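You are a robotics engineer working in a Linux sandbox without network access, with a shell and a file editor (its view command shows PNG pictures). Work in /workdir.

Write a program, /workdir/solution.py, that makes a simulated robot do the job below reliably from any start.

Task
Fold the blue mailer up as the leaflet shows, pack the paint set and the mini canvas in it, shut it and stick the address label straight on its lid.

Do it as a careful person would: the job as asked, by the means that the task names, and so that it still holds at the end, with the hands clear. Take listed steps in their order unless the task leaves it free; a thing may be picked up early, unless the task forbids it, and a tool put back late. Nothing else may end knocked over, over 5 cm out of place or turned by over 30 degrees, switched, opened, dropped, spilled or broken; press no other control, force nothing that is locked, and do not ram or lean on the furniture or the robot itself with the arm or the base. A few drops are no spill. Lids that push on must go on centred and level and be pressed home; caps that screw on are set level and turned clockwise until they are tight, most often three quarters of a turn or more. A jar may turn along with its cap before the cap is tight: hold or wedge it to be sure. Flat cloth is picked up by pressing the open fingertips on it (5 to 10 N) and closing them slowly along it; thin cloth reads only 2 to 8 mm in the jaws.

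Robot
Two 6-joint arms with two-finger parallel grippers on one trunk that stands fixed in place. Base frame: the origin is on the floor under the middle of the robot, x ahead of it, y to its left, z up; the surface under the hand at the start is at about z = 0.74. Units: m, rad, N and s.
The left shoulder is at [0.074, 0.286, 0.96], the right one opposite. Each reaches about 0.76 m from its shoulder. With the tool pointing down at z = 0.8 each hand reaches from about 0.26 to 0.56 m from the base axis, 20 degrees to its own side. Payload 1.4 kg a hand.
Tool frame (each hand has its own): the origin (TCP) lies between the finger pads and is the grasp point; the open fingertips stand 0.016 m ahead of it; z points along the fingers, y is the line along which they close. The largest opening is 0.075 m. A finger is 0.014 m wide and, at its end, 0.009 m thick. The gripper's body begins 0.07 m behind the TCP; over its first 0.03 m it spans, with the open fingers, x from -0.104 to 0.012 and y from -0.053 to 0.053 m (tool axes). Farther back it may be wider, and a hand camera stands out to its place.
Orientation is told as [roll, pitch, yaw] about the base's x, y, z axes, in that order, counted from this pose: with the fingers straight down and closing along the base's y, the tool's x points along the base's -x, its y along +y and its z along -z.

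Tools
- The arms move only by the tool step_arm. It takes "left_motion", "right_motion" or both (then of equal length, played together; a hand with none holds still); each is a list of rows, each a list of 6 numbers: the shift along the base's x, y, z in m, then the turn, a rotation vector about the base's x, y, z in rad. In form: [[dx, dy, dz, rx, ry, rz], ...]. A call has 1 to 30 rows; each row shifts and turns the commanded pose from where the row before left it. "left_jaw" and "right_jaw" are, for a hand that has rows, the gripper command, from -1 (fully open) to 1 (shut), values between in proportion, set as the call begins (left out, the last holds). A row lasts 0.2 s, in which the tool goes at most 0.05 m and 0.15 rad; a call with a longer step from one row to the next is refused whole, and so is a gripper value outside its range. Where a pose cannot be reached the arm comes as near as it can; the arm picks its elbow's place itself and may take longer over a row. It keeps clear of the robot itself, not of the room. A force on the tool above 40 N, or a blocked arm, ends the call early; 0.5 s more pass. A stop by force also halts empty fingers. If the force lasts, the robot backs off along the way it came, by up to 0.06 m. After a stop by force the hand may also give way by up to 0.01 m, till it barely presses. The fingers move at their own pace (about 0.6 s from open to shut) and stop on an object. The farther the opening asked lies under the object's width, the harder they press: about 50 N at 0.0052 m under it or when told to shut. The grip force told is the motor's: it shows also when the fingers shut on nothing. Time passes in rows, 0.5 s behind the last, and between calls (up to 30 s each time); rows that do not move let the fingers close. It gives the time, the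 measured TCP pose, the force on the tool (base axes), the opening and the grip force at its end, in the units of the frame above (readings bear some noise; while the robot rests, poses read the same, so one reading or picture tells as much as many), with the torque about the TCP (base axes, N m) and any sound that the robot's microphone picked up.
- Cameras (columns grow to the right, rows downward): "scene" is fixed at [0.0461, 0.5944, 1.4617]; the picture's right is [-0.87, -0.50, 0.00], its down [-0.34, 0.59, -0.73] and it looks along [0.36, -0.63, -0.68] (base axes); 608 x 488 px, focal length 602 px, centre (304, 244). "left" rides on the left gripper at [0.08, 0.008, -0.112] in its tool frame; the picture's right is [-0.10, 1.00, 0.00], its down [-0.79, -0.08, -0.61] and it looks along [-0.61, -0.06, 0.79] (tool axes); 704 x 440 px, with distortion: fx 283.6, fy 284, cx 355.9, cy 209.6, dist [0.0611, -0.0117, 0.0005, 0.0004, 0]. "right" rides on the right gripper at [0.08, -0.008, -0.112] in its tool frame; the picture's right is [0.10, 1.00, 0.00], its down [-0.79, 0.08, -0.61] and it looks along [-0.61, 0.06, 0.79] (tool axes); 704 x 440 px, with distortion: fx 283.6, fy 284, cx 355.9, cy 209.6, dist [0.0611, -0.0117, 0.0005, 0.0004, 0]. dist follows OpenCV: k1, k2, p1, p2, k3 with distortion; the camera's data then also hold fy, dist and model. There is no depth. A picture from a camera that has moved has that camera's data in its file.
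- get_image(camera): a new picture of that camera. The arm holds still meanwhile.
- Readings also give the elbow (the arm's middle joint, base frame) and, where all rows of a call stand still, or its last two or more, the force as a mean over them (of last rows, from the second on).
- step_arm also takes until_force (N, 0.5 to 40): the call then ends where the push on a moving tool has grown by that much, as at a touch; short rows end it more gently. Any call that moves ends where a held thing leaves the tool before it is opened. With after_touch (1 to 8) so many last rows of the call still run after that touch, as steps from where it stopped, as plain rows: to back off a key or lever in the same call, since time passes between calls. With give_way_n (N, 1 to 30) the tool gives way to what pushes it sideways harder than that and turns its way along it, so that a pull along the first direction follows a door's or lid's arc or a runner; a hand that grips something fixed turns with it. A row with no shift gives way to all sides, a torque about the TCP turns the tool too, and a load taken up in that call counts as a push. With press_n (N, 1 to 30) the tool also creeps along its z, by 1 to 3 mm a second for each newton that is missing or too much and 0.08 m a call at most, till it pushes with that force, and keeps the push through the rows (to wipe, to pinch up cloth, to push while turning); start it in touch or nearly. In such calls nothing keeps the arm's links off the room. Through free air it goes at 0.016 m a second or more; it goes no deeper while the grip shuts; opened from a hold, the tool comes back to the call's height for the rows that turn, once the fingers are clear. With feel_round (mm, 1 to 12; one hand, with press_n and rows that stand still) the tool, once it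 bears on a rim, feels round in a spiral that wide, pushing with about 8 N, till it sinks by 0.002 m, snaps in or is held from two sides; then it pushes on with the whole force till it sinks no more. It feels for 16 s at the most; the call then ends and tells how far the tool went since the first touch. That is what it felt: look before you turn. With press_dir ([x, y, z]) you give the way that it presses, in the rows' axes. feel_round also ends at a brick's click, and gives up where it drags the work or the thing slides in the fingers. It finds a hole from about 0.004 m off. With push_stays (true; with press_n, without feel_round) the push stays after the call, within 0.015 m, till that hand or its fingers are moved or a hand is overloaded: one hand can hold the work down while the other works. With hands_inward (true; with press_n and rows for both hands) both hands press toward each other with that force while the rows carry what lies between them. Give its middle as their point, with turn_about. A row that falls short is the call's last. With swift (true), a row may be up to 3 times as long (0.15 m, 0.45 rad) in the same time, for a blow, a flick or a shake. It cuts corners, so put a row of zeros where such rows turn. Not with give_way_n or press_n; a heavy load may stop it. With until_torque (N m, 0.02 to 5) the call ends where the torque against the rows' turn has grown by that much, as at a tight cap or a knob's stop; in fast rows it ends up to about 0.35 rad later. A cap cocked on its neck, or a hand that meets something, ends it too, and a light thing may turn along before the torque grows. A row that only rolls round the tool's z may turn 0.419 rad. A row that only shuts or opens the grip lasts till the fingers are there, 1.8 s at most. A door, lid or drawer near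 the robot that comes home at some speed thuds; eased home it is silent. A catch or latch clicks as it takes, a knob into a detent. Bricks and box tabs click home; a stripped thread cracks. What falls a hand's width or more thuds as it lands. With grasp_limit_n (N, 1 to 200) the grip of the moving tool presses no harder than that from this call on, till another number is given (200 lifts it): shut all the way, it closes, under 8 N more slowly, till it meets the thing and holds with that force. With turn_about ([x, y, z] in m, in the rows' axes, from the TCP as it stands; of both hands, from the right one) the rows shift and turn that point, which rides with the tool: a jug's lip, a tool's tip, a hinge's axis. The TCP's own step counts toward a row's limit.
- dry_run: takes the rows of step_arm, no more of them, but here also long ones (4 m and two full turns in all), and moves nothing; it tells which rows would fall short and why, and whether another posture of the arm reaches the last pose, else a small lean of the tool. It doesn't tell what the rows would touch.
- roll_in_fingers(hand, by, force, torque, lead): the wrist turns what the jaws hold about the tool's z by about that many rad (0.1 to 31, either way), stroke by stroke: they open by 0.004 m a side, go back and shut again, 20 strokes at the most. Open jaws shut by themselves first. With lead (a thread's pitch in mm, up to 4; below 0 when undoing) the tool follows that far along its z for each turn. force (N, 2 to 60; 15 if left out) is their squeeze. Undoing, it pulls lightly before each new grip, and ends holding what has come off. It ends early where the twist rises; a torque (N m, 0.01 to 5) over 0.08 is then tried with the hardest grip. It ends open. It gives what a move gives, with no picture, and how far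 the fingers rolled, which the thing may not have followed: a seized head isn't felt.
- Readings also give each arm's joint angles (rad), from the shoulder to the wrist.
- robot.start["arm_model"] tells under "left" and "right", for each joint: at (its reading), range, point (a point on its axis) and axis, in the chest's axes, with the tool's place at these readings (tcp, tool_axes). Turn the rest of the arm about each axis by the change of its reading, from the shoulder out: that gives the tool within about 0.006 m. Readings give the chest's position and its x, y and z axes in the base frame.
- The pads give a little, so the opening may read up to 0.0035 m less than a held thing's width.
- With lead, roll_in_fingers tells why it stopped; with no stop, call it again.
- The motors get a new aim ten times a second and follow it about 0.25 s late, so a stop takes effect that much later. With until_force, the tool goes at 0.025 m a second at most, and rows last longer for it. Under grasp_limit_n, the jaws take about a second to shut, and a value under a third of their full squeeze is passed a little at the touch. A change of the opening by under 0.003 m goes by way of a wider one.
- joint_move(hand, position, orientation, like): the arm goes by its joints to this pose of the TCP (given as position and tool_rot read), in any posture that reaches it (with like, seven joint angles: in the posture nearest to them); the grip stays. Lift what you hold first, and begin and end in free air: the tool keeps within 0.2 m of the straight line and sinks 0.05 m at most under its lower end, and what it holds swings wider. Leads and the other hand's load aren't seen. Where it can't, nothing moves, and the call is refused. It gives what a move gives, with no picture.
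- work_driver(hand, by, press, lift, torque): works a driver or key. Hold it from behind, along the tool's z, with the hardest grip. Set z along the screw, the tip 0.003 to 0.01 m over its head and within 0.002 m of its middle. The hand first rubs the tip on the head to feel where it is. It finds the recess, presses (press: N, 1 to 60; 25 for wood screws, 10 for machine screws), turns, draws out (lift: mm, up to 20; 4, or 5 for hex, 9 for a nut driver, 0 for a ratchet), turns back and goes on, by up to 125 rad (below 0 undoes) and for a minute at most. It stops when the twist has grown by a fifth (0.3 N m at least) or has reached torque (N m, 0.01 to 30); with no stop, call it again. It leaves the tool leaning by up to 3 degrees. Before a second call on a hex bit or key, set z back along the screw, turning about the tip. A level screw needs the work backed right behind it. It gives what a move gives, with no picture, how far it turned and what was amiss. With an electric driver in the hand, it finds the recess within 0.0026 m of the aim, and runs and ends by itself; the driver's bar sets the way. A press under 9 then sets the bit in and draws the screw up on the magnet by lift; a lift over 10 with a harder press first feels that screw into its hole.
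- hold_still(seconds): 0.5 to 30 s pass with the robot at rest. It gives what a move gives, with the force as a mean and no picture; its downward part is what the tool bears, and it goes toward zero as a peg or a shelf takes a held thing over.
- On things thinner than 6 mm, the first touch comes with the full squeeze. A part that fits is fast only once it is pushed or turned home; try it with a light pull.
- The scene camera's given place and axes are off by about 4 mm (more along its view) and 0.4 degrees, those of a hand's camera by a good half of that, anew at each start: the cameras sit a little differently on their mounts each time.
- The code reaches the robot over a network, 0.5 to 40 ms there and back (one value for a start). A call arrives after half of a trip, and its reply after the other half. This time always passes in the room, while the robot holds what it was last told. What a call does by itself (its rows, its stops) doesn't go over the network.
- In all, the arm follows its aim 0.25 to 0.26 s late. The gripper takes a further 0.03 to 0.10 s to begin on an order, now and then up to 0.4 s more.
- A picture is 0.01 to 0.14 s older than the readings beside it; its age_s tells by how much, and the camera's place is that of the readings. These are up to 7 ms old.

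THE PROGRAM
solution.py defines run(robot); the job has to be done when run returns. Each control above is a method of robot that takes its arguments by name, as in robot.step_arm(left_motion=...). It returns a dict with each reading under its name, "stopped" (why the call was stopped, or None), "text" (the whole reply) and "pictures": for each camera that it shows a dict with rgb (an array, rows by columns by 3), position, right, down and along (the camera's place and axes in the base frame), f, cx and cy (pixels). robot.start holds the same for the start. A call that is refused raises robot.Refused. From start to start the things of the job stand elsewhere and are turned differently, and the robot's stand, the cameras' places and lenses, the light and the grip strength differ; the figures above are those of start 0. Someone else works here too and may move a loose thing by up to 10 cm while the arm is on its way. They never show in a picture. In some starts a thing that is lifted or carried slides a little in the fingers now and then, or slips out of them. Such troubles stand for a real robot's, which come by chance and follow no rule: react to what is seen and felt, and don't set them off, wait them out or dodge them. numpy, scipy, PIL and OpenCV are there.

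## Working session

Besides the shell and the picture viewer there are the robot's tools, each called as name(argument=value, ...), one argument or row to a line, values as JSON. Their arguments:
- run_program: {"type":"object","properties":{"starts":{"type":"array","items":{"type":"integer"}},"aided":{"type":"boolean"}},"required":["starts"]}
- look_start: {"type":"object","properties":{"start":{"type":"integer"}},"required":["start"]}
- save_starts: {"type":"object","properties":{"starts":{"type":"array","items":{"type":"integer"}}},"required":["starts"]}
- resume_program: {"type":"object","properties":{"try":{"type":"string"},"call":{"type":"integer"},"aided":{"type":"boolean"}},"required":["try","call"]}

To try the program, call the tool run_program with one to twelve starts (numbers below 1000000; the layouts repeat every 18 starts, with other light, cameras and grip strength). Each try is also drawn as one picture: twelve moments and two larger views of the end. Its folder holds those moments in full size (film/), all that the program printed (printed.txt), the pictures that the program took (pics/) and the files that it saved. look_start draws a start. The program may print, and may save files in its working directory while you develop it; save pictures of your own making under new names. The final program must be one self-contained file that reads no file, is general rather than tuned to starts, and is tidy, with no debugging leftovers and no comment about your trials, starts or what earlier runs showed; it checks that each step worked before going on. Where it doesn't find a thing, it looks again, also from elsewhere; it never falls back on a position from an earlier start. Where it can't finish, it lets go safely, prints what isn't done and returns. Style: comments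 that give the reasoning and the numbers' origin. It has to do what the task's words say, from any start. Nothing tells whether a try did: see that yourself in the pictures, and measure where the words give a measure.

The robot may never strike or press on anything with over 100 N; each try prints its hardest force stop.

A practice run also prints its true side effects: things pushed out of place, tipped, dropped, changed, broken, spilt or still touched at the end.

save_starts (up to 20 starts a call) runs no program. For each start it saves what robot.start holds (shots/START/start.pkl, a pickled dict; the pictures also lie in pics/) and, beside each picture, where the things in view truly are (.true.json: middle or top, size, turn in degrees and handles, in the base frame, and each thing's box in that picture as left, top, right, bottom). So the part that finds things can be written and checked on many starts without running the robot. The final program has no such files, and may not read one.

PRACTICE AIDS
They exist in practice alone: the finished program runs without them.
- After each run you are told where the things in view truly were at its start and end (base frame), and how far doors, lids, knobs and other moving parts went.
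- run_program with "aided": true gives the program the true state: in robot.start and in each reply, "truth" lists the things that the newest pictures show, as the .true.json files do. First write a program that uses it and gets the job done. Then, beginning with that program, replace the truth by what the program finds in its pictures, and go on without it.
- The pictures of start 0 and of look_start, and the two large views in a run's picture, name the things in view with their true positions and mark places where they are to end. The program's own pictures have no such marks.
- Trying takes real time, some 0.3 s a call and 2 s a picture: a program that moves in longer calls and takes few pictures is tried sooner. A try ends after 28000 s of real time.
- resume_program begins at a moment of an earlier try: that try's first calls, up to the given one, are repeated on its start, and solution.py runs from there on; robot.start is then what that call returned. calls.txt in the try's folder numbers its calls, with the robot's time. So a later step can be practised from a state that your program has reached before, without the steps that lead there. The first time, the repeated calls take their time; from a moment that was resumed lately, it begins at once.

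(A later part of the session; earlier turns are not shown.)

```bash
cd /workdir && cat src/fold.py
```

```text
def straddle(crease, inner, lean, width, flip):
    """The hand with its jaws across a crease: the inner pad's tip at (outward, up), leaning inward by lean degrees."""
    R = rot(-math.radians(lean) * EY)
    return crease @ tool(np.array([inner[0], 0, inner[1]]) + R[:, 0] * width / 2, -R[:, 2], flip * R[:, 0])


def standing(crease, at, lean, width, flip, above=0.0):
    """The same with the inner finger standing on the card; as it leans it rolls onto its tip's far corner."""
    turn, thick = math.radians(lean), 0.0076
    inner = (at - thick * (1 - math.cos(turn)), CARD / 2 + above + thick * max(0, math.sin(turn)))
    return straddle(crease, inner, lean, width, flip)


APPROACH = np.array([pose([0, 0, -d]) for d in (0.008, 0.02, 0.04, 0.06)])
SLANTS = [(0, 0)] + list(itertools.product(range(0, 360, 30), (12, 24, 35)))


def floor_holds(m, states, spots, slants=SLANTS, facings=range(0, 360, 45), graze=0.0):
    """Ways to hold the mailer down with shut fingertips, clear of the panels in all these states."""
    keys = list(itertools.product(spots, slants, facings))
    return clear_holds(m, states, keys, [m.touching(*spot, m.leaning(*slant, facing), 1) for spot, slant, facing in keys], 0.1, graze)


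def wall_holds(m, states, side, places, slants, facings=range(0, 360, 45)):
    """The same on top of a locked side wall."""
    keys = list(itertools.product(places, slants, facings))
    return clear_holds(m, states, keys, [standing_on(m.at("floor", side * 85, v, HEIGHT), m.leaning(*slant, facing))
                                         for v, slant, facing in keys], 0.04)


def standing_on(point, axes):
    """The tool pose with the lowest part of the shut fingertips on a point."""
    corners = (FINGER_EDGES[:4] - TIP * EZ) @ axes.T
    weights = np.exp(-corners[:, 2] / 0.001)
    return with_tip(point - np.r_[weights @ corners[:, :2] / weights.sum(), corners[:, 2].min()], axes)


def locked(m, side):
    return m.slope(("inner", side)) > 250


def clear_holds(m, states, keys, poses, approach, graze=0.0):
    poses = np.array(poses)
    above = poses @ pose([0, 0, -approach])
    gap = np.min([state.gap(placed(poses, upper(SHUT_HAND, 0.012))) + graze for state in states]
                 + [m.gap(placed(poses @ pose([0, 0, -d]), SHUT_HAND)) for d in np.linspace(0.3, 1, 3) * approach], 0)
    return [Way([A, T], SHUT_HAND, key[1][1] * 1e-4 + max(0, 0.009 - g), key=key, presses=True)
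            for A, T, key, g in zip(above, poses, keys, gap) if g > 0.005]


class Crease(Step):
    """Folds a flap of the flat blank with one hand.

    One finger holds the card down at the crease, the other takes the flap's cut edge by friction, and the hand
    rocks. Each stroke leaves the flap steeper, until the edge slides up the pad and the jaws shut on the flap.
    """
    ROCK = 42   # less gains too little a stroke against the card's spring-back

    def __init__(self, flap, length, places, goal=None, enough=57):
        self.flap, self.length, self.places, self.goal, self.enough = flap, length / 1000, places, goal, enough
        self.name = f"crease the {flap if isinstance(flap, str) else flap[0]} flap"
        self.end = ("inner", flap[1]) if flap[0] == "top" else flap

    def done(self, m, tries):
        return m.slope(self.end) > (84 if self.goal and tries < 2 else self.enough)

    def states(self, m):
        return [m, m.folded({self.flap: 90})]

    def ways(self, m):
        ways = []
        for along, flip in itertools.product(self.places, (1, -1)):
            C = m.crease(self.flap, along)
            poses = [standing(C, -0.01, 0, 0.075, flip, 0.075), standing(C, -0.004, 0, 0.075, flip),
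                     standing(C, -0.004, self.ROCK, 0.075, flip), standing(C, -0.004, self.ROCK, 0, flip),
                     standing(C, -0.004, 0, 0, flip)]
            if self.goal:
                poses.append(standing(C, -0.048, 30, 0.04, flip))
            balls = [placed(T, upper(OPEN_HAND if k < 3 else SHUT_HAND, 0.03)) for k, T in enumerate(poses)]
            if m.gap(np.vstack(balls), [self.flap, self.end]) > 0.006:
                ways.append(Way(poses, OPEN_HAND, along=along, flip=flip))
        self.support = [1000 * apply(m.crease(self.flap, along), [out, 0, 0])[:2]
                        for along in self.places for out in (-0.015, 0.02)]
        return ways

    def run(self, bench, arm, way, *_):
        rig = bench.rig

        def aim(lean, width, force=0, above=0.0, at=-0.004):
            C = Mailer(bench.mailer.T).crease(self.flap, way.along)
            T = standing(C, at, lean, width, way.flip, above)
            return arm.loaded(T, -force * EZ, apply(C, [at - 0.004, 0, CARD / 2]) if lean >= 0 else None)

        def rock(width, force):
            rig.move({arm: [aim(lean, width - 0.00012 * lean * (width > 0.01), force)
                            for lean in np.linspace(0, self.ROCK, 6)]}, speed=0.06)

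        def come_back():
            rig.play({arm: [aim(self.ROCK, (arm.opening + 0.075) / 2, 10)] + [aim(self.ROCK, 0.075, 5)] * 2},
                     {arm: 0.075})
            rig.move({arm: [aim(self.ROCK, 0.075, 0, 0.004), aim(self.ROCK / 2, 0.075, 0, 0.006),
                            aim(0, 0.075, 0, 0.008)]}, speed=0.1)

        bench.travel(arm, bench.mailer.T @ way.poses[0], 0.075)
        for _ in range(7):
            rest = bench.mailer.slope(self.end)
            width = self.length * math.cos(math.radians(rest)) + 0.004
            wide = min(0.075, width + 0.012)
            # On the flat card the outer finger must reach down to the table, 3 mm under the inner one.
            lean, at = -3.5 if rest < 10 else 0, -0.004 - (wide - width) / 2
            rig.move({arm: aim(lean, wide, 0, 0.008, at)}, speed=0.15, jaws={arm: wide})
            rig.move({arm: [aim(lean, wide, 0, -0.002, at), aim(lean, wide, 14, 0, at)]}, speed=0.08)
            for _ in range(8):
                ask, before = min(width, arm.opening) - 0.012, arm.opening
                rig.play({arm: [aim(lean, (width + ask) / 2 if rest > 25 else width, 16)] * 2}, {arm: ask},
                         grasp_limit_n=11 if rest < 25 else 16)
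                width = min(width + 0.004, arm.opening)
                if width < 0.7 * self.length or (arm.opening > before - 0.003 and arm.squeeze > 7):
                    break
            if width < 0.7 * self.length:
                for width in np.linspace(width, 0, 4)[1:]:
                    rig.play({arm: [aim(0, max(width, CARD), 10, at=-0.004 if width else -0.002)] * 2}, {arm: width},
                             grasp_limit_n=25)
                rock(CARD, 14)
                rig.move({arm: [aim(20, CARD, 10), aim(0, CARD, 2)]}, speed=0.1)
                rig.play({arm: [aim(0, 0.075, 0, above, -0.0375) for above in (0.002, 0.008, 0.008)]}, {arm: 0.075})
            else:
                rock(width, 20)
                come_back()
            bench.look(arm)
            if bench.mailer.slope(self.end) > self.enough:
                break
        else:
            raise Trouble("a flap doesn't stay up")
        if self.goal:
            self.fold_over(bench, arm, way)
        rig.move({arm: shifted(arm.aim, 0.075 * EZ)}, speed=0.15)
        bench.look(arm)

    def fold_over(self, bench, arm, way):
        """The inner finger holds the card down farther in, and the outer one pushes the flap over toward it."""
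        rig, C = bench.rig, bench.mailer.crease(self.flap, way.along)
        rest = math.radians(bench.mailer.angles[self.flap])
        at = -min(0.048, 0.07 - self.length * math.cos(rest))
        hinge = np.array([at - 0.0076, CARD / 2])

        def aim(angle):
            """The outer fingertip on the flap, 0.035 m from the crease."""
            turn = math.radians(angle)
            tip = 0.035 * np.array([math.cos(turn), math.sin(turn)]) + CARD / 2 * np.array([math.sin(turn), -math.cos(turn)])
            chord = tip - hinge
            lean = math.atan2(chord[1], chord[0])
            width = np.linalg.norm(chord) - 0.0076
            T = standing(C, at, math.degrees(lean), width, way.flip)
            return arm.loaded(T, -14 * EZ, apply(C, [hinge[0], 0, hinge[1]])), width

        rig.move({arm: [standing(C, at, 0, 0.075, way.flip, 0.008), standing(C, at, 0, 0.075, way.flip, -0.002),
                        arm.loaded(standing(C, at, 0, 0.075, way.flip), -12 * EZ)]}, speed=0.08, jaws={arm: 0.075})
        for angle in np.arange(self.goal, 80, -12)[::-1]:
            T, width = aim(angle)
            rig.move({arm: T}, speed=0.08, jaws={arm: width}, grasp_limit_n=40)
        rig.wait(10)
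        debug_look(bench, arm, 'held')
        for angle in (self.goal - 20, 120, 100):
            T, width = aim(angle)
            rig.move({arm: T}, speed=0.1, jaws={arm: width})
        rig.move({arm: standing(C, at, 5, 0.075, way.flip, 0.005)}, speed=0.1, jaws={arm: 0.075})


class BackWall(Step):
    """Lifts the lid by its flap, takes hold of the lid itself and pushes the back wall over with it."""
    name = "fold the back wall"
    support = [(0, 0), (0, 49), (0, -30)]
    LIFT = [(0, 90), (20, 68), (40, 46), (60, 24), (80, 0)]                # back wall, tuck flap
    PUSH = np.array([(80, 0), (92, -20), (105, -40), (120, -68), (138, -98), (150, -112), (170, -128)])   # back wall, lid
    GOAL = 149

    def done(self, m, tries):
        return m.angles["back"] > 62

    def pushed(self, m, angle):
        return m.folded({"back": angle, "lid": np.interp(angle, *self.PUSH.T), "tuck": 0})

    def states(self, m):
        return [m.folded({"back": b, "lid": 0, "tuck": t}) for b, t in self.LIFT] + [
            self.pushed(m, 110), self.pushed(m, self.GOAL), m.folded({"back": 76, "lid": -48, "tuck": 15})]

    def holds(self, m):
        # Only a slot is left between the two walls, so the fingers stand with their thin way across it.
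        slants = [(math.degrees(math.atan2(v, u)), math.hypot(u, v)) for u in (-20, -10, 0, 10, 20) for v in (0, -4)]
        return floor_holds(m, self.states(m), [("floor", u, v) for u in (-45, -25, 0, 25, 45) for v in (-17, -20)], slants,
                           (0, 180), 0.006)

    def ways(self, m):
        ways = []
        for u, flip, tilt in itertools.product((-25, 25), (1, -1), (0, -20, 20)):
            first = m.grasping("tuck", u, 210, flip, tilt)
            lift = [m.folded({"back": b, "lid": 0, "tuck": t}).grasping("tuck", u, 210, flip, tilt) for b, t in self.LIFT]
            push = [self.on_lid(m, b, u, 182, flip, tilt, bias) for b, bias in ((80, 22), (110, 0), (self.GOAL, 0))]
            last = self.released(m, u, 182, flip, tilt)
            poses = [shifted(first, -0.06 * first[:3, 2]), first] + lift[::2] + push + [shifted(last, -0.085 * last[:3, 2])]
            if self.pushed(m, 110).gap(placed(push[1], AJAR_HAND), ["lid", "tuck"]) > 0.004:
                ways.append(Way(poses, AJAR_HAND, abs(tilt) * 1e-4, u=u, flip=flip, tilt=tilt))
        return ways

    def released(self, m, u, v, flip, tilt):
        return m.folded({"back": 88, "lid": -50}).grasping("lid", u, v, flip, tilt)

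    def on_lid(self, m, angle, u, v, flip, tilt, bias=0):
        """The grasp on the lid; bias turns the hand so that it bends the lid backward."""
        m = self.pushed(m, angle)
        return turn_about(m.at("lid", 0, v + 10), m.way("lid", -1, 0, 0), math.radians(bias)) @ m.grasping(
            "lid", u, v, flip, tilt)

    def run(self, bench, arm, way, holder, hold):
        rig, m = bench.rig, bench.mailer
        how = (way.flip, way.tilt)
        bench.press(holder, hold, 16)
        bench.travel(arm, m.T @ way.poses[0], 0.03)
        rig.move({arm: m.T @ way.poses[1]}, speed=0.1)
        rig.grip({arm: 0}, grasp_limit_n=200)
        rig.move({arm: [m.folded({"back": b, "lid": 0, "tuck": t}).grasping("tuck", way.u, 210, *how)
                        for b, t in self.LIFT]}, speed=0.1)
        rig.grip({arm: 0.008})
        rig.move({arm: self.on_lid(m, 80, way.u, 182, *how)}, speed=0.06)
        rig.grip({arm: 0})
        wall = 0.0592

        def tips():
            return apply(inv(m.crease("back")), tip_of(arm.now()))[[0, 2]]

        depth = np.linalg.norm(tips()) - wall + 0.001
        v = 108.2 + 1000 * depth

        def wall_angle():
            bend = math.acos(np.clip((tips() @ tips() - wall ** 2 - depth ** 2) / (2 * wall * depth), -1, 1))
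            return math.degrees(math.atan2(*tips()[::-1]) + math.atan2(depth * math.sin(bend), wall + depth * math.cos(bend)))

        def aim(angle, bias=0):
            """With the load that the two creases put on the hand."""
            now = self.pushed(m, angle)
            bend = -now.angles["lid"]
            twist = crease_moment(0.157, bend)
            push = (crease_moment(0.17, angle) + twist) / wall * now.way("back", 0, 0, 1)
            return arm.loaded(self.on_lid(m, angle, way.u, v, *how, bias), 0.7 * push, now.at("lid", way.u, 108.2),
                              0.7 * twist * now.way("lid", -1, 0, 0))

        # Wall and lid are in line and could give either way: pull them taut and bend the lid back first.
        taut = -0.004 * self.on_lid(m, 80, way.u, v, *how)[:3, 2]
        rig.move({arm: [shifted(self.on_lid(m, 80, way.u, v, *how, bias), taut) for bias in (0, 22)]}, speed=0.08)
        angle = 122
        rig.move({arm: [aim(92, 18), aim(105, 10), aim(angle, 3)]}, speed=0.06)
        for _ in range(6):
            if wall_angle() > self.GOAL - 1.5:
                break
            angle = min(angle + 0.8 * (self.GOAL - wall_angle()), 166)
            rig.move({arm: [aim(angle)] * 2}, speed=0.06)
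        rig.wait(10)
        debug_look(bench, arm, "back", angle, wall_angle())
        rig.move({arm: [self.on_lid(m, angle, way.u, v, *how) for angle in (130, 110)]
                  + [self.released(m, way.u, v, *how)]}, speed=0.08)
        rig.grip({arm: 0.02})
        rig.move({arm: shifted(arm.aim, -0.085 * arm.aim[:3, 2])}, speed=0.15)
        bench.let_go(holder)
        bench.look(arm)


def side_holds(m, states, side):
    """Holds at the far end from the side that is being worked on."""
    slants = [(0, 0)] + [(90 + side * (90 + turn), lean) for turn in (-50, 0, 50) for lean in (14, 26)]
    if m.angles["outer", -side] < 8:
        return floor_holds(m, states, [(("outer", -side), -side * 118, 0)], slants)
    if locked(m, -side):
        return wall_holds(m, states, -side, (-15, 15), slants)
    return floor_holds(m, states, [("floor", -side * 45, -5)], slants)


class Ear(Step):
    """Pushes an ear round its upright crease with the shut fingers."""
    # Low down and half way out: pushed higher up, the ear would bend its wall open again.
    OUT, UP, GOAL = 29, 9, 134

    def __init__(self, wall, side):
        self.ear, self.side, self.name = (wall + " ear", side), side, f"turn a {wall} ear in"
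        self.spot = (side * (85 + self.OUT), (49 + self.UP) * (1 if wall == "back" else -1))
        self.sense = side * (-1 if wall == "back" else 1)

    def done(self, m, tries):
        return m.angles[self.ear] > 64

    def pushing(self, m, slant, facing, follow, off=0.0):
        """The hand at the ear, or a little off it; it turns with the ear by the share follow."""
        axes = m.leaning(*slant, facing + follow * self.sense * (m.angles[self.ear] - self.GOAL))
        return shifted(m.touching(self.ear, *self.spot, axes, level=True), off * m.way(self.ear, 0, 0, -1))

    def holds(self, m):
        return side_holds(m, [m], self.side)

    def ways(self, m):
        rest, best = m.angles[self.ear], {}
        first, *states = [m.folded({self.ear: angle}) for angle in (rest, max(rest, 40), 70, 100, self.GOAL)]
        for slant, facing, follow in itertools.product(SLANTS, range(0, 360, 30), (0, 0.35, 0.7)):
            how = (slant, facing, follow)
            # It must be the fingertips that touch, not the fingers higher up.
            if all(np.linalg.norm(tip_of(self.pushing(s, *how)) - s.at(self.ear, *self.spot)) < limit
                   for s, limit in zip(states[::-1], (0.0115, 0.012, 0.014, 0.016))):
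                begin, end = self.pushing(first, *how, 0.008), self.pushing(states[1], *how, 0.008)
                poses = np.array([begin @ pose([0, 0, -0.08]), begin] + [self.pushing(s, *how) for s in states]
                                 + [end, end @ pose([0, 0, -0.08])])
                # The flaps round about are springy, so the hand may graze them; but it mustn't come down on one.
                stroke = m.gap(placed(poses, upper(SHUT_HAND, 0.004)), [self.ear]).min()
                gap = min(stroke + 0.008, m.gap(placed(poses[1] @ APPROACH, SHUT_HAND)).min())
                cost = 0.7 * max(0, 0.011 - gap) + 1e-4 * slant[1] + 0.002 * follow
                key = facing, follow, slant[0] // 90
                if gap > 0.005 and (key not in best or cost < best[key].cost):
                    best[key] = Way(poses, SHUT_HAND, cost, how=how)
        return sorted(best.values(), key=lambda way: way.cost)[:30]

    def run(self, bench, arm, way, holder, hold):
        rig, m = bench.rig, bench.mailer

        def aim(angle, most=0):
            state = m.folded({self.ear: angle})
            force = crease_moment(0.054, angle, most) / (self.OUT / 1000)
            return arm.loaded(self.pushing(state, *way.how), max(0, force) * state.way(self.ear, 0, 0, 1))

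        bench.press(holder, hold, 16)
        bench.travel(arm, m.T @ way.poses[0], 0)
        rig.move({arm: m.T @ way.poses[1]}, speed=0.08)
        rig.move({arm: [aim(angle) for angle in np.linspace(m.angles[self.ear], self.GOAL, 8)]}, speed=0.07)
        rig.wait(6)
        debug_look(bench, arm, 'ear')
        rig.move({arm: [aim(angle, self.GOAL) for angle in (115, 100, 85)] + [m.T @ way.poses[-2]]}, speed=0.08)
        rig.move({arm: m.T @ way.poses[-1]}, speed=0.15)
        bench.let_go(holder)
        bench.look(arm)


def with_side(m, side, outer, slope):
    """The mailer with an outer wall at one angle and the inner wall at another slope."""
    # The two creases beside the narrow strip on top share the bend.
    top = (slope - outer) / 2
    return m.folded({("outer", side): outer, ("top", side): top, ("inner", side): slope - outer - top})


class OuterWall(Step):
    """Lifts an outer wall off the table by its inner wall, so that a finger gets under it."""
    name = "raise a side wall"
    LIFT = [(0, 80), (20, 88), (40, 98), (60, 110), (82, 122)]   # outer wall, slope of the inner wall

    def __init__(self, side):
        self.side = side

    def done(self, m, tries):
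        return m.angles["outer", self.side] > 25

    def states(self, m):
        return [m, with_side(m, self.side, *self.LIFT[-1])]

    def holds(self, m):
        return side_holds(m, self.states(m), self.side)

    def ways(self, m):
        ways, inner = [], ("inner", self.side)
        for v, flip, tilt in itertools.product((-15, 15), (1, -1), (0, -20, 20)):
            states = [with_side(m, self.side, *at) for at in [(0, 65)] + self.LIFT + [(40, 90)]]
            poses = [state.grasping(inner, self.side * 188, v, flip, tilt) for state in states]
            poses = np.array([poses[0] @ pose([0, 0, -0.05])] + poses + [poses[-1] @ pose([0, 0, -0.05])])
            own = [(part, self.side) for part in ("outer", "top", "inner")]
            gap = min(m.gap(placed(poses, AJAR_HAND), own).min(), m.gap(placed(poses[:2], OPEN_HAND), own).min())
            if gap > 0.006:
                ways.append(Way(poses, AJAR_HAND, abs(tilt) * 1e-4))
        return ways

    def run(self, bench, arm, way, holder, hold):
        rig, poses = bench.rig, list(bench.mailer.T @ way.poses)
        bench.press(holder, hold, 16)
        bench.travel(arm, poses[0], 0.075)
        rig.move({arm: poses[1]}, speed=0.1)
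        rig.play({arm: [arm.aim] * 8}, {arm: 0}, grasp_limit_n=40)
        rig.move({arm: poses[2:-2]}, speed=0.08)
        rig.move({arm: poses[-2]}, speed=0.1)
        rig.grip({arm: 0.03})
        rig.move({arm: poses[-1]}, speed=0.15)
        bench.let_go(holder)
        bench.look(arm)


class RollOver(Step):
    """One finger tips the inner wall over, the other gets under the outer wall, and the jaws shut on both."""
    name = "roll a side wall over"
    REACH = 40   # mm down the inner wall that its finger pushes
    # Outer wall, slope of the inner wall, the wrist's lean outward.
    CLOSE = [(54, 152, 45), (80, 165, 40), (90, 185, 28), (90, 205, 22), (90, 225, 15), (90, 245, 8), (90, 270, 0)]

    def __init__(self, side):
        self.side = side

    def done(self, m, tries):
        return locked(m, self.side)

    def states(self, m):
        return [m, with_side(m, self.side, 90, 180)]

    def holds(self, m):
        return side_holds(m, self.states(m), self.side)

    def jaws(self, m, v, flip, tilt, outer, slope, lean, width=None):
        """The hand's pose and opening with one finger on the inner wall and the other at the outer wall."""
        s = self.side
        m = with_side(m, s, outer, slope)
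        R = m.crease(("outer", s))[:3, :3] @ rot(math.radians(lean) * EY)
        out, up, face = R[:, 0], R[:, 2], m.way(("inner", s), 0, 0, -1)
        tip = m.at(("inner", s), s * (154.1 + self.REACH), v, 0) + 0.0076 * max(0, out @ face) * face
        if width is None:
            wall = np.array([m.at(("outer", s), s * u, v, 0) - tip for u in np.linspace(100, 148.8, 25)])
            width = (wall @ out)[wall @ up >= min(0, (wall @ up).max())].max()
        return tool(tip + out * width / 2, -rot(math.radians(tilt) * out) @ up, flip * out), width

    def stroke(self, m, *how):
        outer, slope = m.angles["outer", self.side], m.slope(("inner", self.side))
        width = self.jaws(m, *how, outer + 8, 135, 45)[1] + 0.005
        keys = [(outer, min(slope, 135) - 22, 45, width), (outer + 8, 135, 45, width)]
        return [self.jaws(m, *how, *key) for key in keys + [key for key in self.CLOSE if key[0] > outer + 8]]

    def ways(self, m):
        ways = []
        own = [(part, self.side) for part in ("outer", "top", "inner", "front ear", "back ear")]
        for how in itertools.product((-18, 0, 18), (1, -1), (0, -15, 15)):
            stroke = self.stroke(m, *how)
            poses = [T for T, _ in stroke]
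            gap = min(m.gap(placed(T, hand_shape(width)), own) for T, width in stroke)
            if gap > 0.003:
                poses = [poses[0] @ pose([0, 0, -0.03])] + poses + [poses[-1] @ pose([0, 0, -0.06])]
                ways.append(Way(poses, hand_shape(0.045), max(0, 0.008 - gap) + 1e-4 * abs(how[2]), how=how))
        return ways

    def run(self, bench, arm, way, holder, hold):
        rig, m = bench.rig, bench.mailer
        stroke = self.stroke(m, *way.how)
        bench.press(holder, hold, 16)
        bench.travel(arm, m.T @ way.poses[0], stroke[0][1])
        for T, width in stroke[:-1]:
            rig.move({arm: T}, speed=0.08, jaws={arm: width}, grasp_limit_n=25)
        self.lock(bench, arm, stroke[-1][0], holder)
        rig.grip({arm: 0.03})
        rig.move({arm: m.T @ way.poses[-1]}, speed=0.1)
        bench.let_go(holder)
        bench.look(arm)

    def lock(self, bench, arm, T, holder):
        rig, clicks = bench.rig, bench.rig.clicks
        debug_look(bench, arm, '245')
        rig.move({arm: shifted(T, 0.01 * EZ)}, speed=0.05, jaws={arm: 0.02})
        for force in (12, 22):
            rig.move({arm: shifted(T, 0.01 * EZ)}, speed=0.05, jaws={arm: 0.02})
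            rig.play({arm: [arm.aim] * 8}, {arm: 0}, grasp_limit_n=force)
            debug_look(bench, arm, 'sq', force)
            rig.move({arm: arm.loaded(T, -1.3 * force * EZ)}, speed=0.02)
            debug_look(bench, arm, 'down')
            if rig.clicks > clicks:
                return
        rig.move({arm: T}, speed=0.05, jaws={arm: 0.011})
        m = bench.mailer = with_side(bench.mailer, self.side, 90, 270)
        mine = arm.kin.shape(T, hand_shape(0.011))
        slants = [(0, 0)] + list(itertools.product(range(0, 360, 30), (15, 30, 45)))
        best = (TIGHT, None)
        for v, slant, facing in itertools.product((-32, -18, 18, 32), slants, range(0, 360, 30)):
            P = standing_on(m.at("floor", self.side * 82.5, v, HEIGHT + 1), m.leaning(*slant, facing))
            if min(holder.room(P), holder.room(P @ pose([0, 0, -0.04]))) > 0.008:
                balls = holder.kin.shape(P, SHUT_HAND)
                gap = min(gap_between(mine, balls) - 0.006, bench.room.gap(balls), m.gap(placed(P, upper(SHUT_HAND, 0.012))), 0.015)
                if gap - slant[1] * 1e-4 > best[0]:
                    best = (gap - slant[1] * 1e-4, P, (v, slant, facing))
        debug('helper', best[0], best[2:])
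        if best[1] is not None:
            P = best[1]
            bench.let_go(holder)
            bench.travel(holder, P @ pose([0, 0, -0.04]))
            holder.retreat = [P @ pose([0, 0, -0.04])]
            rig.move({holder: shifted(P, 0.004 * EZ)}, speed=0.05)
            for force in (8, 16, 24):
                rig.move({holder: [holder.loaded(shifted(P, -0.002 * EZ), -force * EZ)] * 3}, speed=0.02)
                debug_look(bench, holder, 'press', force)
                if rig.clicks > clicks:
                    break
```

```bash
cd /workdir && cat src/arm.py src/bench.py src/hand.py
```

```text
class Trouble(Exception):
    """A step that didn't work."""


class Arm:
    """One arm: its readings, its command, and the calibration that turns readings into true poses."""
    # Calibration: joint offsets, sag per N m of weight, shift and tilt of the shoulder, camera mount.
    SPREAD = np.r_[np.radians([2, 2, 2, 3, 2, 2]), np.radians([0.001, 0.06, 0.1, 0.25, 0.25, 0.5]),
                   0.015, 0.008, 0.008, np.radians([0.3, 0.7]), [0.002] * 3, np.radians([0.25] * 3)]
    USUAL = np.r_[np.zeros(6), np.radians([0, 0.02, 0.03, 0.45, 0.4, 0.5]), np.zeros(11)]
    STIFFNESS = np.array([150, 250, 120, 20, 10, 12.0])   # N m a radian, from pressing on the table

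    def __init__(self, start, hand):
        self.hand = hand
        self.side = 1 if hand == "left" else -1
        self.kin = Kinematics(start, hand)
        self.fix = self.USUAL.copy()
        self.command = read_pose(start, hand)
        self.read(start)
        self.mount = inv(self.reading) @ Camera(start["pictures"][hand]).T
        self.aim = self.now()
        self.usual_weight = self.weight(self.kin.posture(pose([0.38, 0.1 * self.side, 0.78], DOWN)))[1]

    def read(self, reply):
        self.reading = read_pose(reply, self.hand)
        self.q = np.array(reply[self.hand + "_joint angles"])[Kinematics.JOINTS]
        self.opening = reply[self.hand + "_opening"]
        self.squeeze = reply[self.hand + "_gripper_force"]
        self.force = np.array(reply.get(self.hand + "_mean force", reply[self.hand + "_ft_force"]))

    def weight(self, q):
        """The tool's pose by the readings and the torque of the arm's own weight at each joint."""
        T, p, a = self.kin.forward(q)
        # Rough masses: their scale is absorbed by the fitted sag.
        masses = np.array([0, 1.4, 1.0, 0.45, 0.4, 0.7])
        centres = np.array([p[0], (p[1] + p[2]) / 2, (p[2] + p[3]) / 2, p[4], p[5], apply(T, [-0.04, 0, -0.09])])
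        beyond = np.cumsum(masses[::-1])[::-1]
        moment = np.cumsum((masses[:, None] * centres)[::-1], 0)[::-1] - beyond[:, None] * p
        return T, 9.81 * (moment[:, 0] * a[:, 1] - moment[:, 1] * a[:, 0])

    def correction(self, q, fix=None, weight=None):
        """The true tool pose is this times the pose that is read at q."""
        fix = self.fix if fix is None else fix
        T, torque = self.weight(q) if weight is None else weight
        bent = self.kin.forward(q + fix[:6] + fix[6:12] * torque)[0]
        shoulder = self.kin.points[0]
        tilt = rot([fix[15], fix[16], 0])
        return pose(shoulder - tilt @ shoulder + fix[12:15], tilt) @ bent @ inv(T)

    def lens(self, fix=None):
        fix = self.fix if fix is None else fix
        return self.mount @ pose(fix[17:20], rot(fix[20:23]))

    def now(self):
        return self.correction(self.q) @ self.reading

    def solve(self, target):
        """The command and the joint angles that give a true pose."""
        command, q = target, self.q
        for _ in range(3):
            command = inv(self.correction(q)) @ target
            found = self.kin.posture(command)
            q = q if np.isnan(found).any() else found
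        return command, found

    def loaded(self, T, force, at=None, torque=0):
        """Where to aim so that the hand stands at T while it pushes at a point (its tips) and twists so hard."""
        q = self.solve(T)[1]
        if np.isnan(q).any():
            return T
        free, J = self.kin.jacobian(q)
        wrench = np.r_[force, cross((tip_of(T) if at is None else at) - T[:3, 3], force) + torque]
        bent = self.kin.forward(q + J.T @ wrench / self.STIFFNESS)[0]
        return pose(T[:3, 3] + bent[:3, 3] - free[:3, 3], bent[:3, :3] @ free[:3, :3].T @ T[:3, :3])

    def reach(self, T):
        """How far true poses are from the joints' ends, at 0.1 m for a radian; the sag is taken as in a usual pose."""
        offset = self.fix[:6] + self.fix[6:12] * self.usual_weight
        return 0.1 * self.kin.margin(self.kin.posture(pose(-self.fix[12:15]) @ T) - offset)

    def room(self, T, hand=SHUT_HAND):
        return np.minimum(self.reach(T), trunk_gap(self.kin.shape(T, hand)))


class Rig:
    """Both arms, moved along lists of true poses."""

    def __init__(self, robot):
        self.robot = robot
        self.arms = {h: Arm(robot.start, h) for h in HANDS}
        self.left, self.right = self.arms["left"], self.arms["right"]
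        self.reply, self.clicks = robot.start, 0

    def take(self, reply):
        self.reply = reply
        self.clicks += "click" in reply["text"]
        for arm in self.arms.values():
            arm.read(reply)
        return reply

    def play(self, paths, jaws=None, **options):
        """Each path is a list of true poses, one a row. Returns whether the rows ended at a touch that was asked for."""
        count = max(len(p) for p in paths.values())
        paths = {arm: list(path) + [path[-1]] * (count - len(path)) for arm, path in paths.items()}
        commands = {arm: [] for arm in paths}
        for arm, path in paths.items():
            for target in path:
                command, found = arm.solve(target)
                if arm.kin.margin(found) < -0.02:
                    raise Trouble(f"the {arm.hand} hand can't reach {np.round(target[:3, 3], 3)}")
                commands[arm].append(command)
        first = 0
        while first < count:
            last = min(first + 24, count)
            ahead = {arm: commands[arm][first:last] for arm in paths}
            # After a stop the first step may be a long one.
            lead = math.ceil(max(rows_between(arm.command, ahead[arm][0], 1) for arm in paths) / 1.05)
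            arguments = {arm.hand + "_jaw": jaw(w) for arm, w in (jaws or {}).items()}
            for arm in paths:
                poses = [between(arm.command, ahead[arm][0], k / lead) for k in range(lead)] or [arm.command]
                poses += ahead[arm]
                arguments[arm.hand + "_motion"] = [
                    np.r_[B[:3, 3] - A[:3, 3], rotvec(B[:3, :3] @ A[:3, :3].T)].tolist() for A, B in zip(poses, poses[1:])]
            try:
                reply = self.take(self.robot.step_arm(**arguments, **options))
            except self.robot.Refused as refusal:
                raise Trouble(str(refusal)) from None
            for arm in paths:
                arm.command, arm.aim = commands[arm][last - 1], paths[arm][last - 1]
            stop = reply["stopped"]
            if stop:
                # A stop drops the commands of both hands to somewhere near their poses.
                for arm in self.arms.values():
                    self.anchor(arm)
                if "left the tool" in stop:
                    last = first + max(0, int(re.search(r"row (\d+)", stop)[1]) - max(lead, 1))
                elif "until_force" in options:
                    return True
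                else:
                    raise Trouble(stop)
            elif "out of reach" in reply["text"]:
                for arm in paths:
                    self.anchor(arm)
                raise Trouble(next(line for line in reply["text"].splitlines() if "out of reach" in line))
            first = last
        return False

    def move(self, goals, speed=0.2, jaws=None, **options):
        """Straight through each hand's list of poses; both hands keep in step."""
        goals = {a: g if isinstance(g, list) else [g] for a, g in goals.items()}
        paths = {arm: [] for arm in goals}
        last = {arm: arm.aim for arm in goals}
        for k in range(max(len(g) for g in goals.values())):
            ends = {arm: g[min(k, len(g) - 1)] for arm, g in goals.items()}
            count = max(1, math.ceil(max(rows_between(last[arm], ends[arm], speed) for arm in goals)))
            for arm in goals:
                paths[arm] += [between(last[arm], ends[arm], (i + 1) / count) for i in range(count)]
            last = ends
        return self.play(paths, jaws, **options)

    def grip(self, widths, **options):
        return self.play({arm: [arm.aim] * 3 for arm in widths}, widths, **options)

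    def wait(self, seconds):
        parts = math.ceil(seconds / 30)
        for _ in range(parts):
            self.take(self.robot.hold_still(seconds=seconds / parts))

    def anchor(self, arm):
        """Makes the command known again by sending the arm to where it is."""
        arm.command, arm.aim = arm.reading, arm.now()
        angles = Rotation.from_matrix(arm.command[:3, :3] @ DOWN).as_euler("xyz")
        with contextlib.suppress(self.robot.Refused):
            self.take(self.robot.joint_move(hand=arm.hand, position=arm.command[:3, 3].tolist(),
                                            orientation=angles.tolist(), like=np.insert(arm.q, 2, 0).tolist()))

    def look(self, name):
        """A picture with the calibrated pose of its camera."""
        camera = Camera(self.robot.get_image(camera=name)["pictures"][name])
        if name in self.arms:
            arm = self.arms[name]
            camera.arm, camera.q, camera.reading = arm, arm.q, arm.reading
            camera.T = arm.now() @ arm.lens()
        for arm in self.arms.values():
            parts = [placed(arm.now(), part) for part in hand_parts(arm.opening)]
            for part in parts[:3] if arm is camera.arm else parts + [arm.kin.shape(arm.now(), SHUT_HAND)[-6:]]:
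                camera.hide(part)
        return camera


def jaw(width):
    return float(np.clip(1 - 2 * width / 0.075, -1, 1))


def rows_between(A, B, speed):
    """Rows from A to B; a row lasts 0.2 s and may hold 0.05 m and 0.15 rad."""
    shift = np.linalg.norm(B[:3, 3] - A[:3, 3])
    turn = np.linalg.norm(rotvec(B[:3, :3] @ A[:3, :3].T))
    return max(shift / min(0.2 * speed, 0.045), turn / min(0.135, 2 * speed))


class Bench:
    """The robot with what it knows of the table and the mailer."""

    def __init__(self, rig):
        self.rig, self.arms = rig, list(rig.arms.values())
        self.room, self.mailer = Room.unseen(), Mailer(np.eye(4))
        self.things = *self.goods, self.label = loose_things()

    def survey(self):
        blank, views = calibrate(self)
        self.mailer = Mailer(blank)
        for thing in self.things:
            if thing.find(views) < 0.35:
                raise Trouble(f"the {thing.name} isn't to be seen")
        self.room = Room.mapped(views, blank, [thing.box() for thing in self.things])
        self.room.set_things([thing.box() for thing in self.things])

    def other(self, arm):
        return self.rig.right if arm is self.rig.left else self.rig.left

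    def clear(self, arm, poses, shape):
        """The clearance of each pose from the room, the robot and the mailer."""
        balls = arm.kin.shape(np.array(poses), shape)
        other = self.other(arm)
        beside = other.kin.shape(other.aim, hand_shape(other.opening))
        return np.min([self.room.gap(balls), self.mailer.gap(balls), [gap_between(b, beside) for b in balls]], 0)

    def travel(self, arm, target, width=None):
        """To a pose through free air: by the joints, lifted and drawn back as far as it takes."""
        kin, shape = arm.kin, hand_shape(max(arm.opening, width or 0))
        command, end = arm.solve(target)
        if kin.margin(end) < 0:
            raise Trouble(f"the {arm.hand} hand can't reach {np.round(target[:3, 3], 3)}")
        start = kin.posture(arm.command)
        start = arm.q if np.isnan(start).any() else start
        share = np.linspace(0, 1, 21)
        joints = start + share[:, None] * (end - start)
        direct = [kin.forward(q)[0] for q in joints]
        corrections = np.array([between(arm.aim @ inv(direct[0]), target @ inv(command), s) for s in share])
        bulge = np.minimum(1, 5 * np.minimum(share, 1 - share))
        best = (-np.inf, None)
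        for up, back, out in DETOURS:
            bent = kin.posture(np.array([shifted(T, b * np.array([-back, arm.side * out, up]))
                                         for b, T in zip(bulge, direct)]))
            if np.isnan(bent).any():
                continue
            bent = np.clip(bent, np.minimum(joints, kin.range[:, 0] + 0.06), np.maximum(joints, kin.range[:, 1] - 0.06))
            path = np.array([kin.forward(q)[0] for q in bent])
            gaps = self.clear(arm, corrections @ path, shape)
            spare = (gaps - np.minimum(0.02, np.interp(share, [0, 0.2, 0.8, 1], [gaps[0], 0.02, 0.02, gaps[-1]]))).min()
            if spare > best[0] + 0.002 and bent[1:-1, 2].min() > 0.29:
                best = (spare, path)
            if best[0] > -0.002:
                break
        if best[0] < -0.018:
            raise Trouble(f"the {arm.hand} hand finds no free way")
        rows = [arm.correction(kin.posture(T)) @ T for T in thinned(best[1], 0.25)[:-1]]
        self.rig.play({arm: rows + [target]}, None if width is None else {arm: width})

    def park(self, *arms):
        for arm in arms or self.arms:
            if np.linalg.norm(arm.aim - parked(arm)) > 0.01:
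                self.travel(arm, parked(arm))

    def slide(self, arm, way, stations):
        """Takes the mailer by a standing flap and slides it through some stations."""
        rig, start = self.rig, stations[0]
        above, grasp = way.poses
        self.park(self.other(arm))
        self.travel(arm, start @ above, 0.03)
        rig.move({arm: start @ grasp}, speed=0.12)
        rig.grip({arm: 0}, grasp_limit_n=30)
        held = 0.001 < arm.opening < 0.006
        if held:
            rig.play({arm: thinned([shifted(S @ grasp, 0.006 * EZ) for S in stations] + [stations[-1] @ grasp], 0.12)})
            self.mailer = self.mailer.moved(stations[-1])
        rig.grip({arm: 0.03})
        rig.move({arm: self.mailer.T @ above}, speed=0.15)
        return held

    def arrange(self, steps):
        """Slides the mailer, if need be, to where one of some steps can be done; gives that step and its plan."""
        for attempt in range(8):
            choices = [Choice(step, self) for step in steps]
            here, step = max(((c.best(0), c.step) for c in choices), key=lambda o: o[0][0])
            if here[0] > (GOOD if attempt == 0 else 0.009):
                return step, here[1:]
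            routes = Routes(self)
            reached = np.flatnonzero(np.isfinite(routes.cost))
            # A sample of the stations will do; it is densest near by.
            odds = np.random.default_rng(attempt).random(len(reached)) * (routes.cost[reached] + 20)
            reached = reached[np.argsort(np.where(reached == routes.first, 0, odds))[:2500]]
            for choice in choices:
                choice.weigh(routes.stations[reached])
            # A station counts by the steps that it serves well, less the trouble of getting there.
            worth = lambda value: np.where(value > TIGHT, np.minimum(value / (1.5 * GOOD), 1) ** 2, 0)
            total = lambda worths: worths.max(0) + 0.25 * worths.sum(0)
            hope = total(np.array([worth(c.value) for c in choices])) - routes.cost[reached] / 300
            best = (-np.inf, None, None)
            for k in np.argsort(-hope)[:400]:
                if hope[k] < best[0] + 0.03:
                    break
                values = np.array([c.best(k)[0] for c in choices])
                score = total(worth(values)) - routes.cost[reached[k]] / 300
                if values.max() > TIGHT and score > best[0]:
                    best = (score, reached[k], values)
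            if best[1] is None:
                raise Trouble("there is no room to " + steps[0].name)
            if best[1] == routes.first:
                return step, here[1:]
            debug('station', routes.stations[best[1]][:2, 3], round(math.degrees(yaw_of(routes.stations[best[1]]))), best[2] * 1000, routes.cost[best[1]])
            (arm, way), stations, _ = routes.first_stroke(best[1])
            try:
                self.slide(arm, way, stations)
            except Trouble as trouble:
                debug('!!', trouble)
                self.withdraw(arm)
            self.look(arm)
        raise Trouble("the mailer can't be brought into place to " + steps[0].name)

    def do(self, steps):
        """Does some steps in the order that their places suggest, each until the mailer shows that it has worked."""
        tries = dict.fromkeys(steps, 0)
        while steps := [step for step in steps if not step.done(self.mailer, tries[step])]:
            step = max(steps, key=tries.get)
            if tries[step] >= 4:
                raise Trouble("it didn't work to " + step.name)
            step, (arm, way, holder, hold) = self.arrange(steps)
            debug('--', step.name, arm.hand, {k: v for k, v in way.__dict__.items() if k not in ('poses', 'shape')}, hold and hold.key)
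            tries[step] += 1
            try:
                if holder is None:
                    self.park(self.other(arm))
                step.run(self, arm, way, holder, hold)
            except Trouble as trouble:
                debug('!!', trouble)
                self.withdraw(arm, self.other(arm))
                self.look(arm)

    def withdraw(self, *arms):
        """Lets go and draws the hands back out the way their fingers point, as far as they can."""
        for arm in arms:
            if arm.aim[2, 3] < TABLE + 0.2:
                with contextlib.suppress(Trouble):
                    self.rig.move({arm: arm.now()}, speed=0.1)
                    if 0.001 < arm.opening < 0.03:
                        self.rig.grip({arm: 0.03})
                options = [shifted(arm.aim, length * unit(up * EZ - arm.aim[:3, 2]))
                           for length in (0.08, 0.05, 0.02) for up in (0, 1, 10)]
                with contextlib.suppress(Trouble, StopIteration):
                    self.rig.move({arm: next(T for T in options if arm.room(T) > 0.002)}, speed=0.1)

    def press(self, arm, hold, force):
        """Holds the mailer down with shut fingertips."""
        above, T = self.mailer.T @ hold.poses
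        other = self.other(arm)
        if min(gap_between(arm.kin.shape(P, SHUT_HAND), other.kin.shape(other.aim, OPEN_HAND)) for P in (above, T)) < 0.04:
            self.park(other)
        self.travel(arm, above, 0)
        self.rig.move({arm: shifted(T, -0.012 * T[:3, 2])}, speed=0.15)
        self.rig.move({arm: [shifted(T, -0.003 * EZ), arm.loaded(T, -force * EZ)]}, speed=0.06)
        arm.retreat = [T, above]

    def let_go(self, arm):
        self.rig.move({arm: arm.retreat}, speed=0.15)


# Ways round: how far up, back to the robot and out to the arm's own side; the shortest first.
DETOURS = sorted(itertools.product((0, 0.03, 0.06, 0.1, 0.15), (0, 0.04, 0.08, -0.04), (0, 0.06, 0.12)),
                 key=np.linalg.norm)


def thinned(poses, speed):
    """Rows at a steady speed along closely spaced poses."""
    length = np.cumsum([0] + [rows_between(A, B, speed) + 1e-6 for A, B in zip(poses, poses[1:])])
    places = np.interp(np.linspace(0, length[-1], math.ceil(length[-1]) + 1)[1:], length, np.arange(len(poses)))
    return [between(poses[min(int(s), len(poses) - 2)], poses[min(int(s), len(poses) - 2) + 1],
                    s - min(int(s), len(poses) - 2)) for s in places]


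TIP = 0.0135   # from the TCP to where the fingertips touch


def tool(tip, along, across):
    """The tool pose that has its fingertips at tip, points along one direction and closes across another."""
    z = unit(along)
    y = unit(across - z * (np.asarray(across, float) @ z))
    return pose(np.asarray(tip, float) - TIP * z, np.c_[np.cross(y, z), y, z])


def tip_of(T):
    return apply(T, [0, 0, TIP])


def with_tip(tip, axes):
    return pose(np.asarray(tip, float) - TIP * axes[:, 2], axes)


def hand_parts(opening):
    """Balls (x, y, z, radius) that cover each finger, the gripper's body, the wrist and the camera; tool axes."""
    # A finger is a triangle, flat on the tool's +x side and sloping away on the other: x, z and its thickness.
    edge = [(0.005, TIP - 0.002, 0.004), (-0.004, TIP - 0.002, 0.004), (-0.053, -0.039, 0.016),
            (-0.083, -0.048, 0.02), (-0.083, -0.06, 0.02), (0.005, -0.06, 0.02)]
    rim = np.vstack([np.linspace(a, b, n, endpoint=False)
                     for a, b, n in zip(edge, edge[1:] + edge[:1], (1, 7, 2, 1, 4, 7))])
    rim = np.vstack([rim, [(-0.01, -0.012, 0.009), (-0.012, -0.034, 0.014), (-0.028, -0.034, 0.014)]])
    fingers = [[(x, side * (opening / 2 + 0.002 + out * thick), z, 0.002) for x, z, thick in rim for out in (0, 1)]
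               for side in (-1, 1)]
    body = [(*p, 0.007) for p in itertools.product(np.linspace(-0.086, 0, 5), np.linspace(-0.045, 0.045, 6),
                                                   (-0.068, -0.09))]
    wrist = [(-0.046, 0, z, 0.03) for z in (-0.115, -0.14, -0.165)]
    stalk = [(x, 0, -0.128, 0.007) for x in np.arange(-0.01, 0.08, 0.015)]
    return [np.array(part) for part in fingers + [body, wrist, stalk + [(0.088, 0, -0.121, 0.017)]]]


def hand_shape(opening):
    return np.vstack(hand_parts(opening))


SHUT_HAND = hand_shape(0.0)
AJAR_HAND = hand_shape(0.03)
OPEN_HAND = hand_shape(0.075)


def outermost(hand, count):
    """Some of the balls, far apart: enough to keep a hand off large things."""
    picked = [len(hand) - 1]
    while len(picked) < count:
        picked.append(cdist(hand[:, :3], hand[picked, :3]).min(1).argmax())
    return picked


OUTERMOST = outermost(OPEN_HAND, 40)


def upper(hand, beyond):
    """The hand without its fingertips."""
    return hand[hand[:, 2] < TIP - beyond]


def placed(T, balls):
    """Balls carried to one pose or to many."""
    centres = balls[:, :3] @ np.swapaxes(T[..., :3, :3], -1, -2) + T[..., None, :3, 3]
    return np.concatenate([centres, np.broadcast_to(balls[:, 3:], centres.shape[:-1] + (1,))], -1)


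def box_distance(points, T, half):
    """Distance of each point from a box; below 0 inside."""
    d = np.abs(apply(inv(T), points)) - half
    return np.linalg.norm(np.maximum(d, 0), axis=-1) + np.minimum(d.max(-1), 0)


def gap_between(a, b):
    return (cdist(a[:, :3], b[:, :3]) - a[:, 3:] - b[:, 3]).min()


def trunk_distance(points):
    """From the shelf that the arms stand on and from their shoulders, less the margin that the robot keeps."""
    shelf = box_distance(points, pose([0.0, 0.0, 0.826]), np.array([0.166, 0.43, 0.034]))
    x, y, z = np.moveaxis(points, -1, 0)
    return np.minimum(shelf, np.sqrt((x - 0.06) ** 2 + (np.abs(y) - 0.3) ** 2 + (z - np.clip(z, 0.86, 1.0)) ** 2) - 0.07)


def trunk_gap(balls):
    return (trunk_distance(balls[..., :3]) - balls[..., 3]).min(-1)


# The four long edges of the shut fingers, up to 0.04 m from their tips.
FINGER_EDGES = np.array([(x, side * (0.0072 + 0.19 * d), TIP - d) for d in np.arange(0, 0.04, 0.001)
                         for x in (0.0055, -0.007 - 0.9 * max(0, d - 0.002)) for side in (-1, 1)])
```

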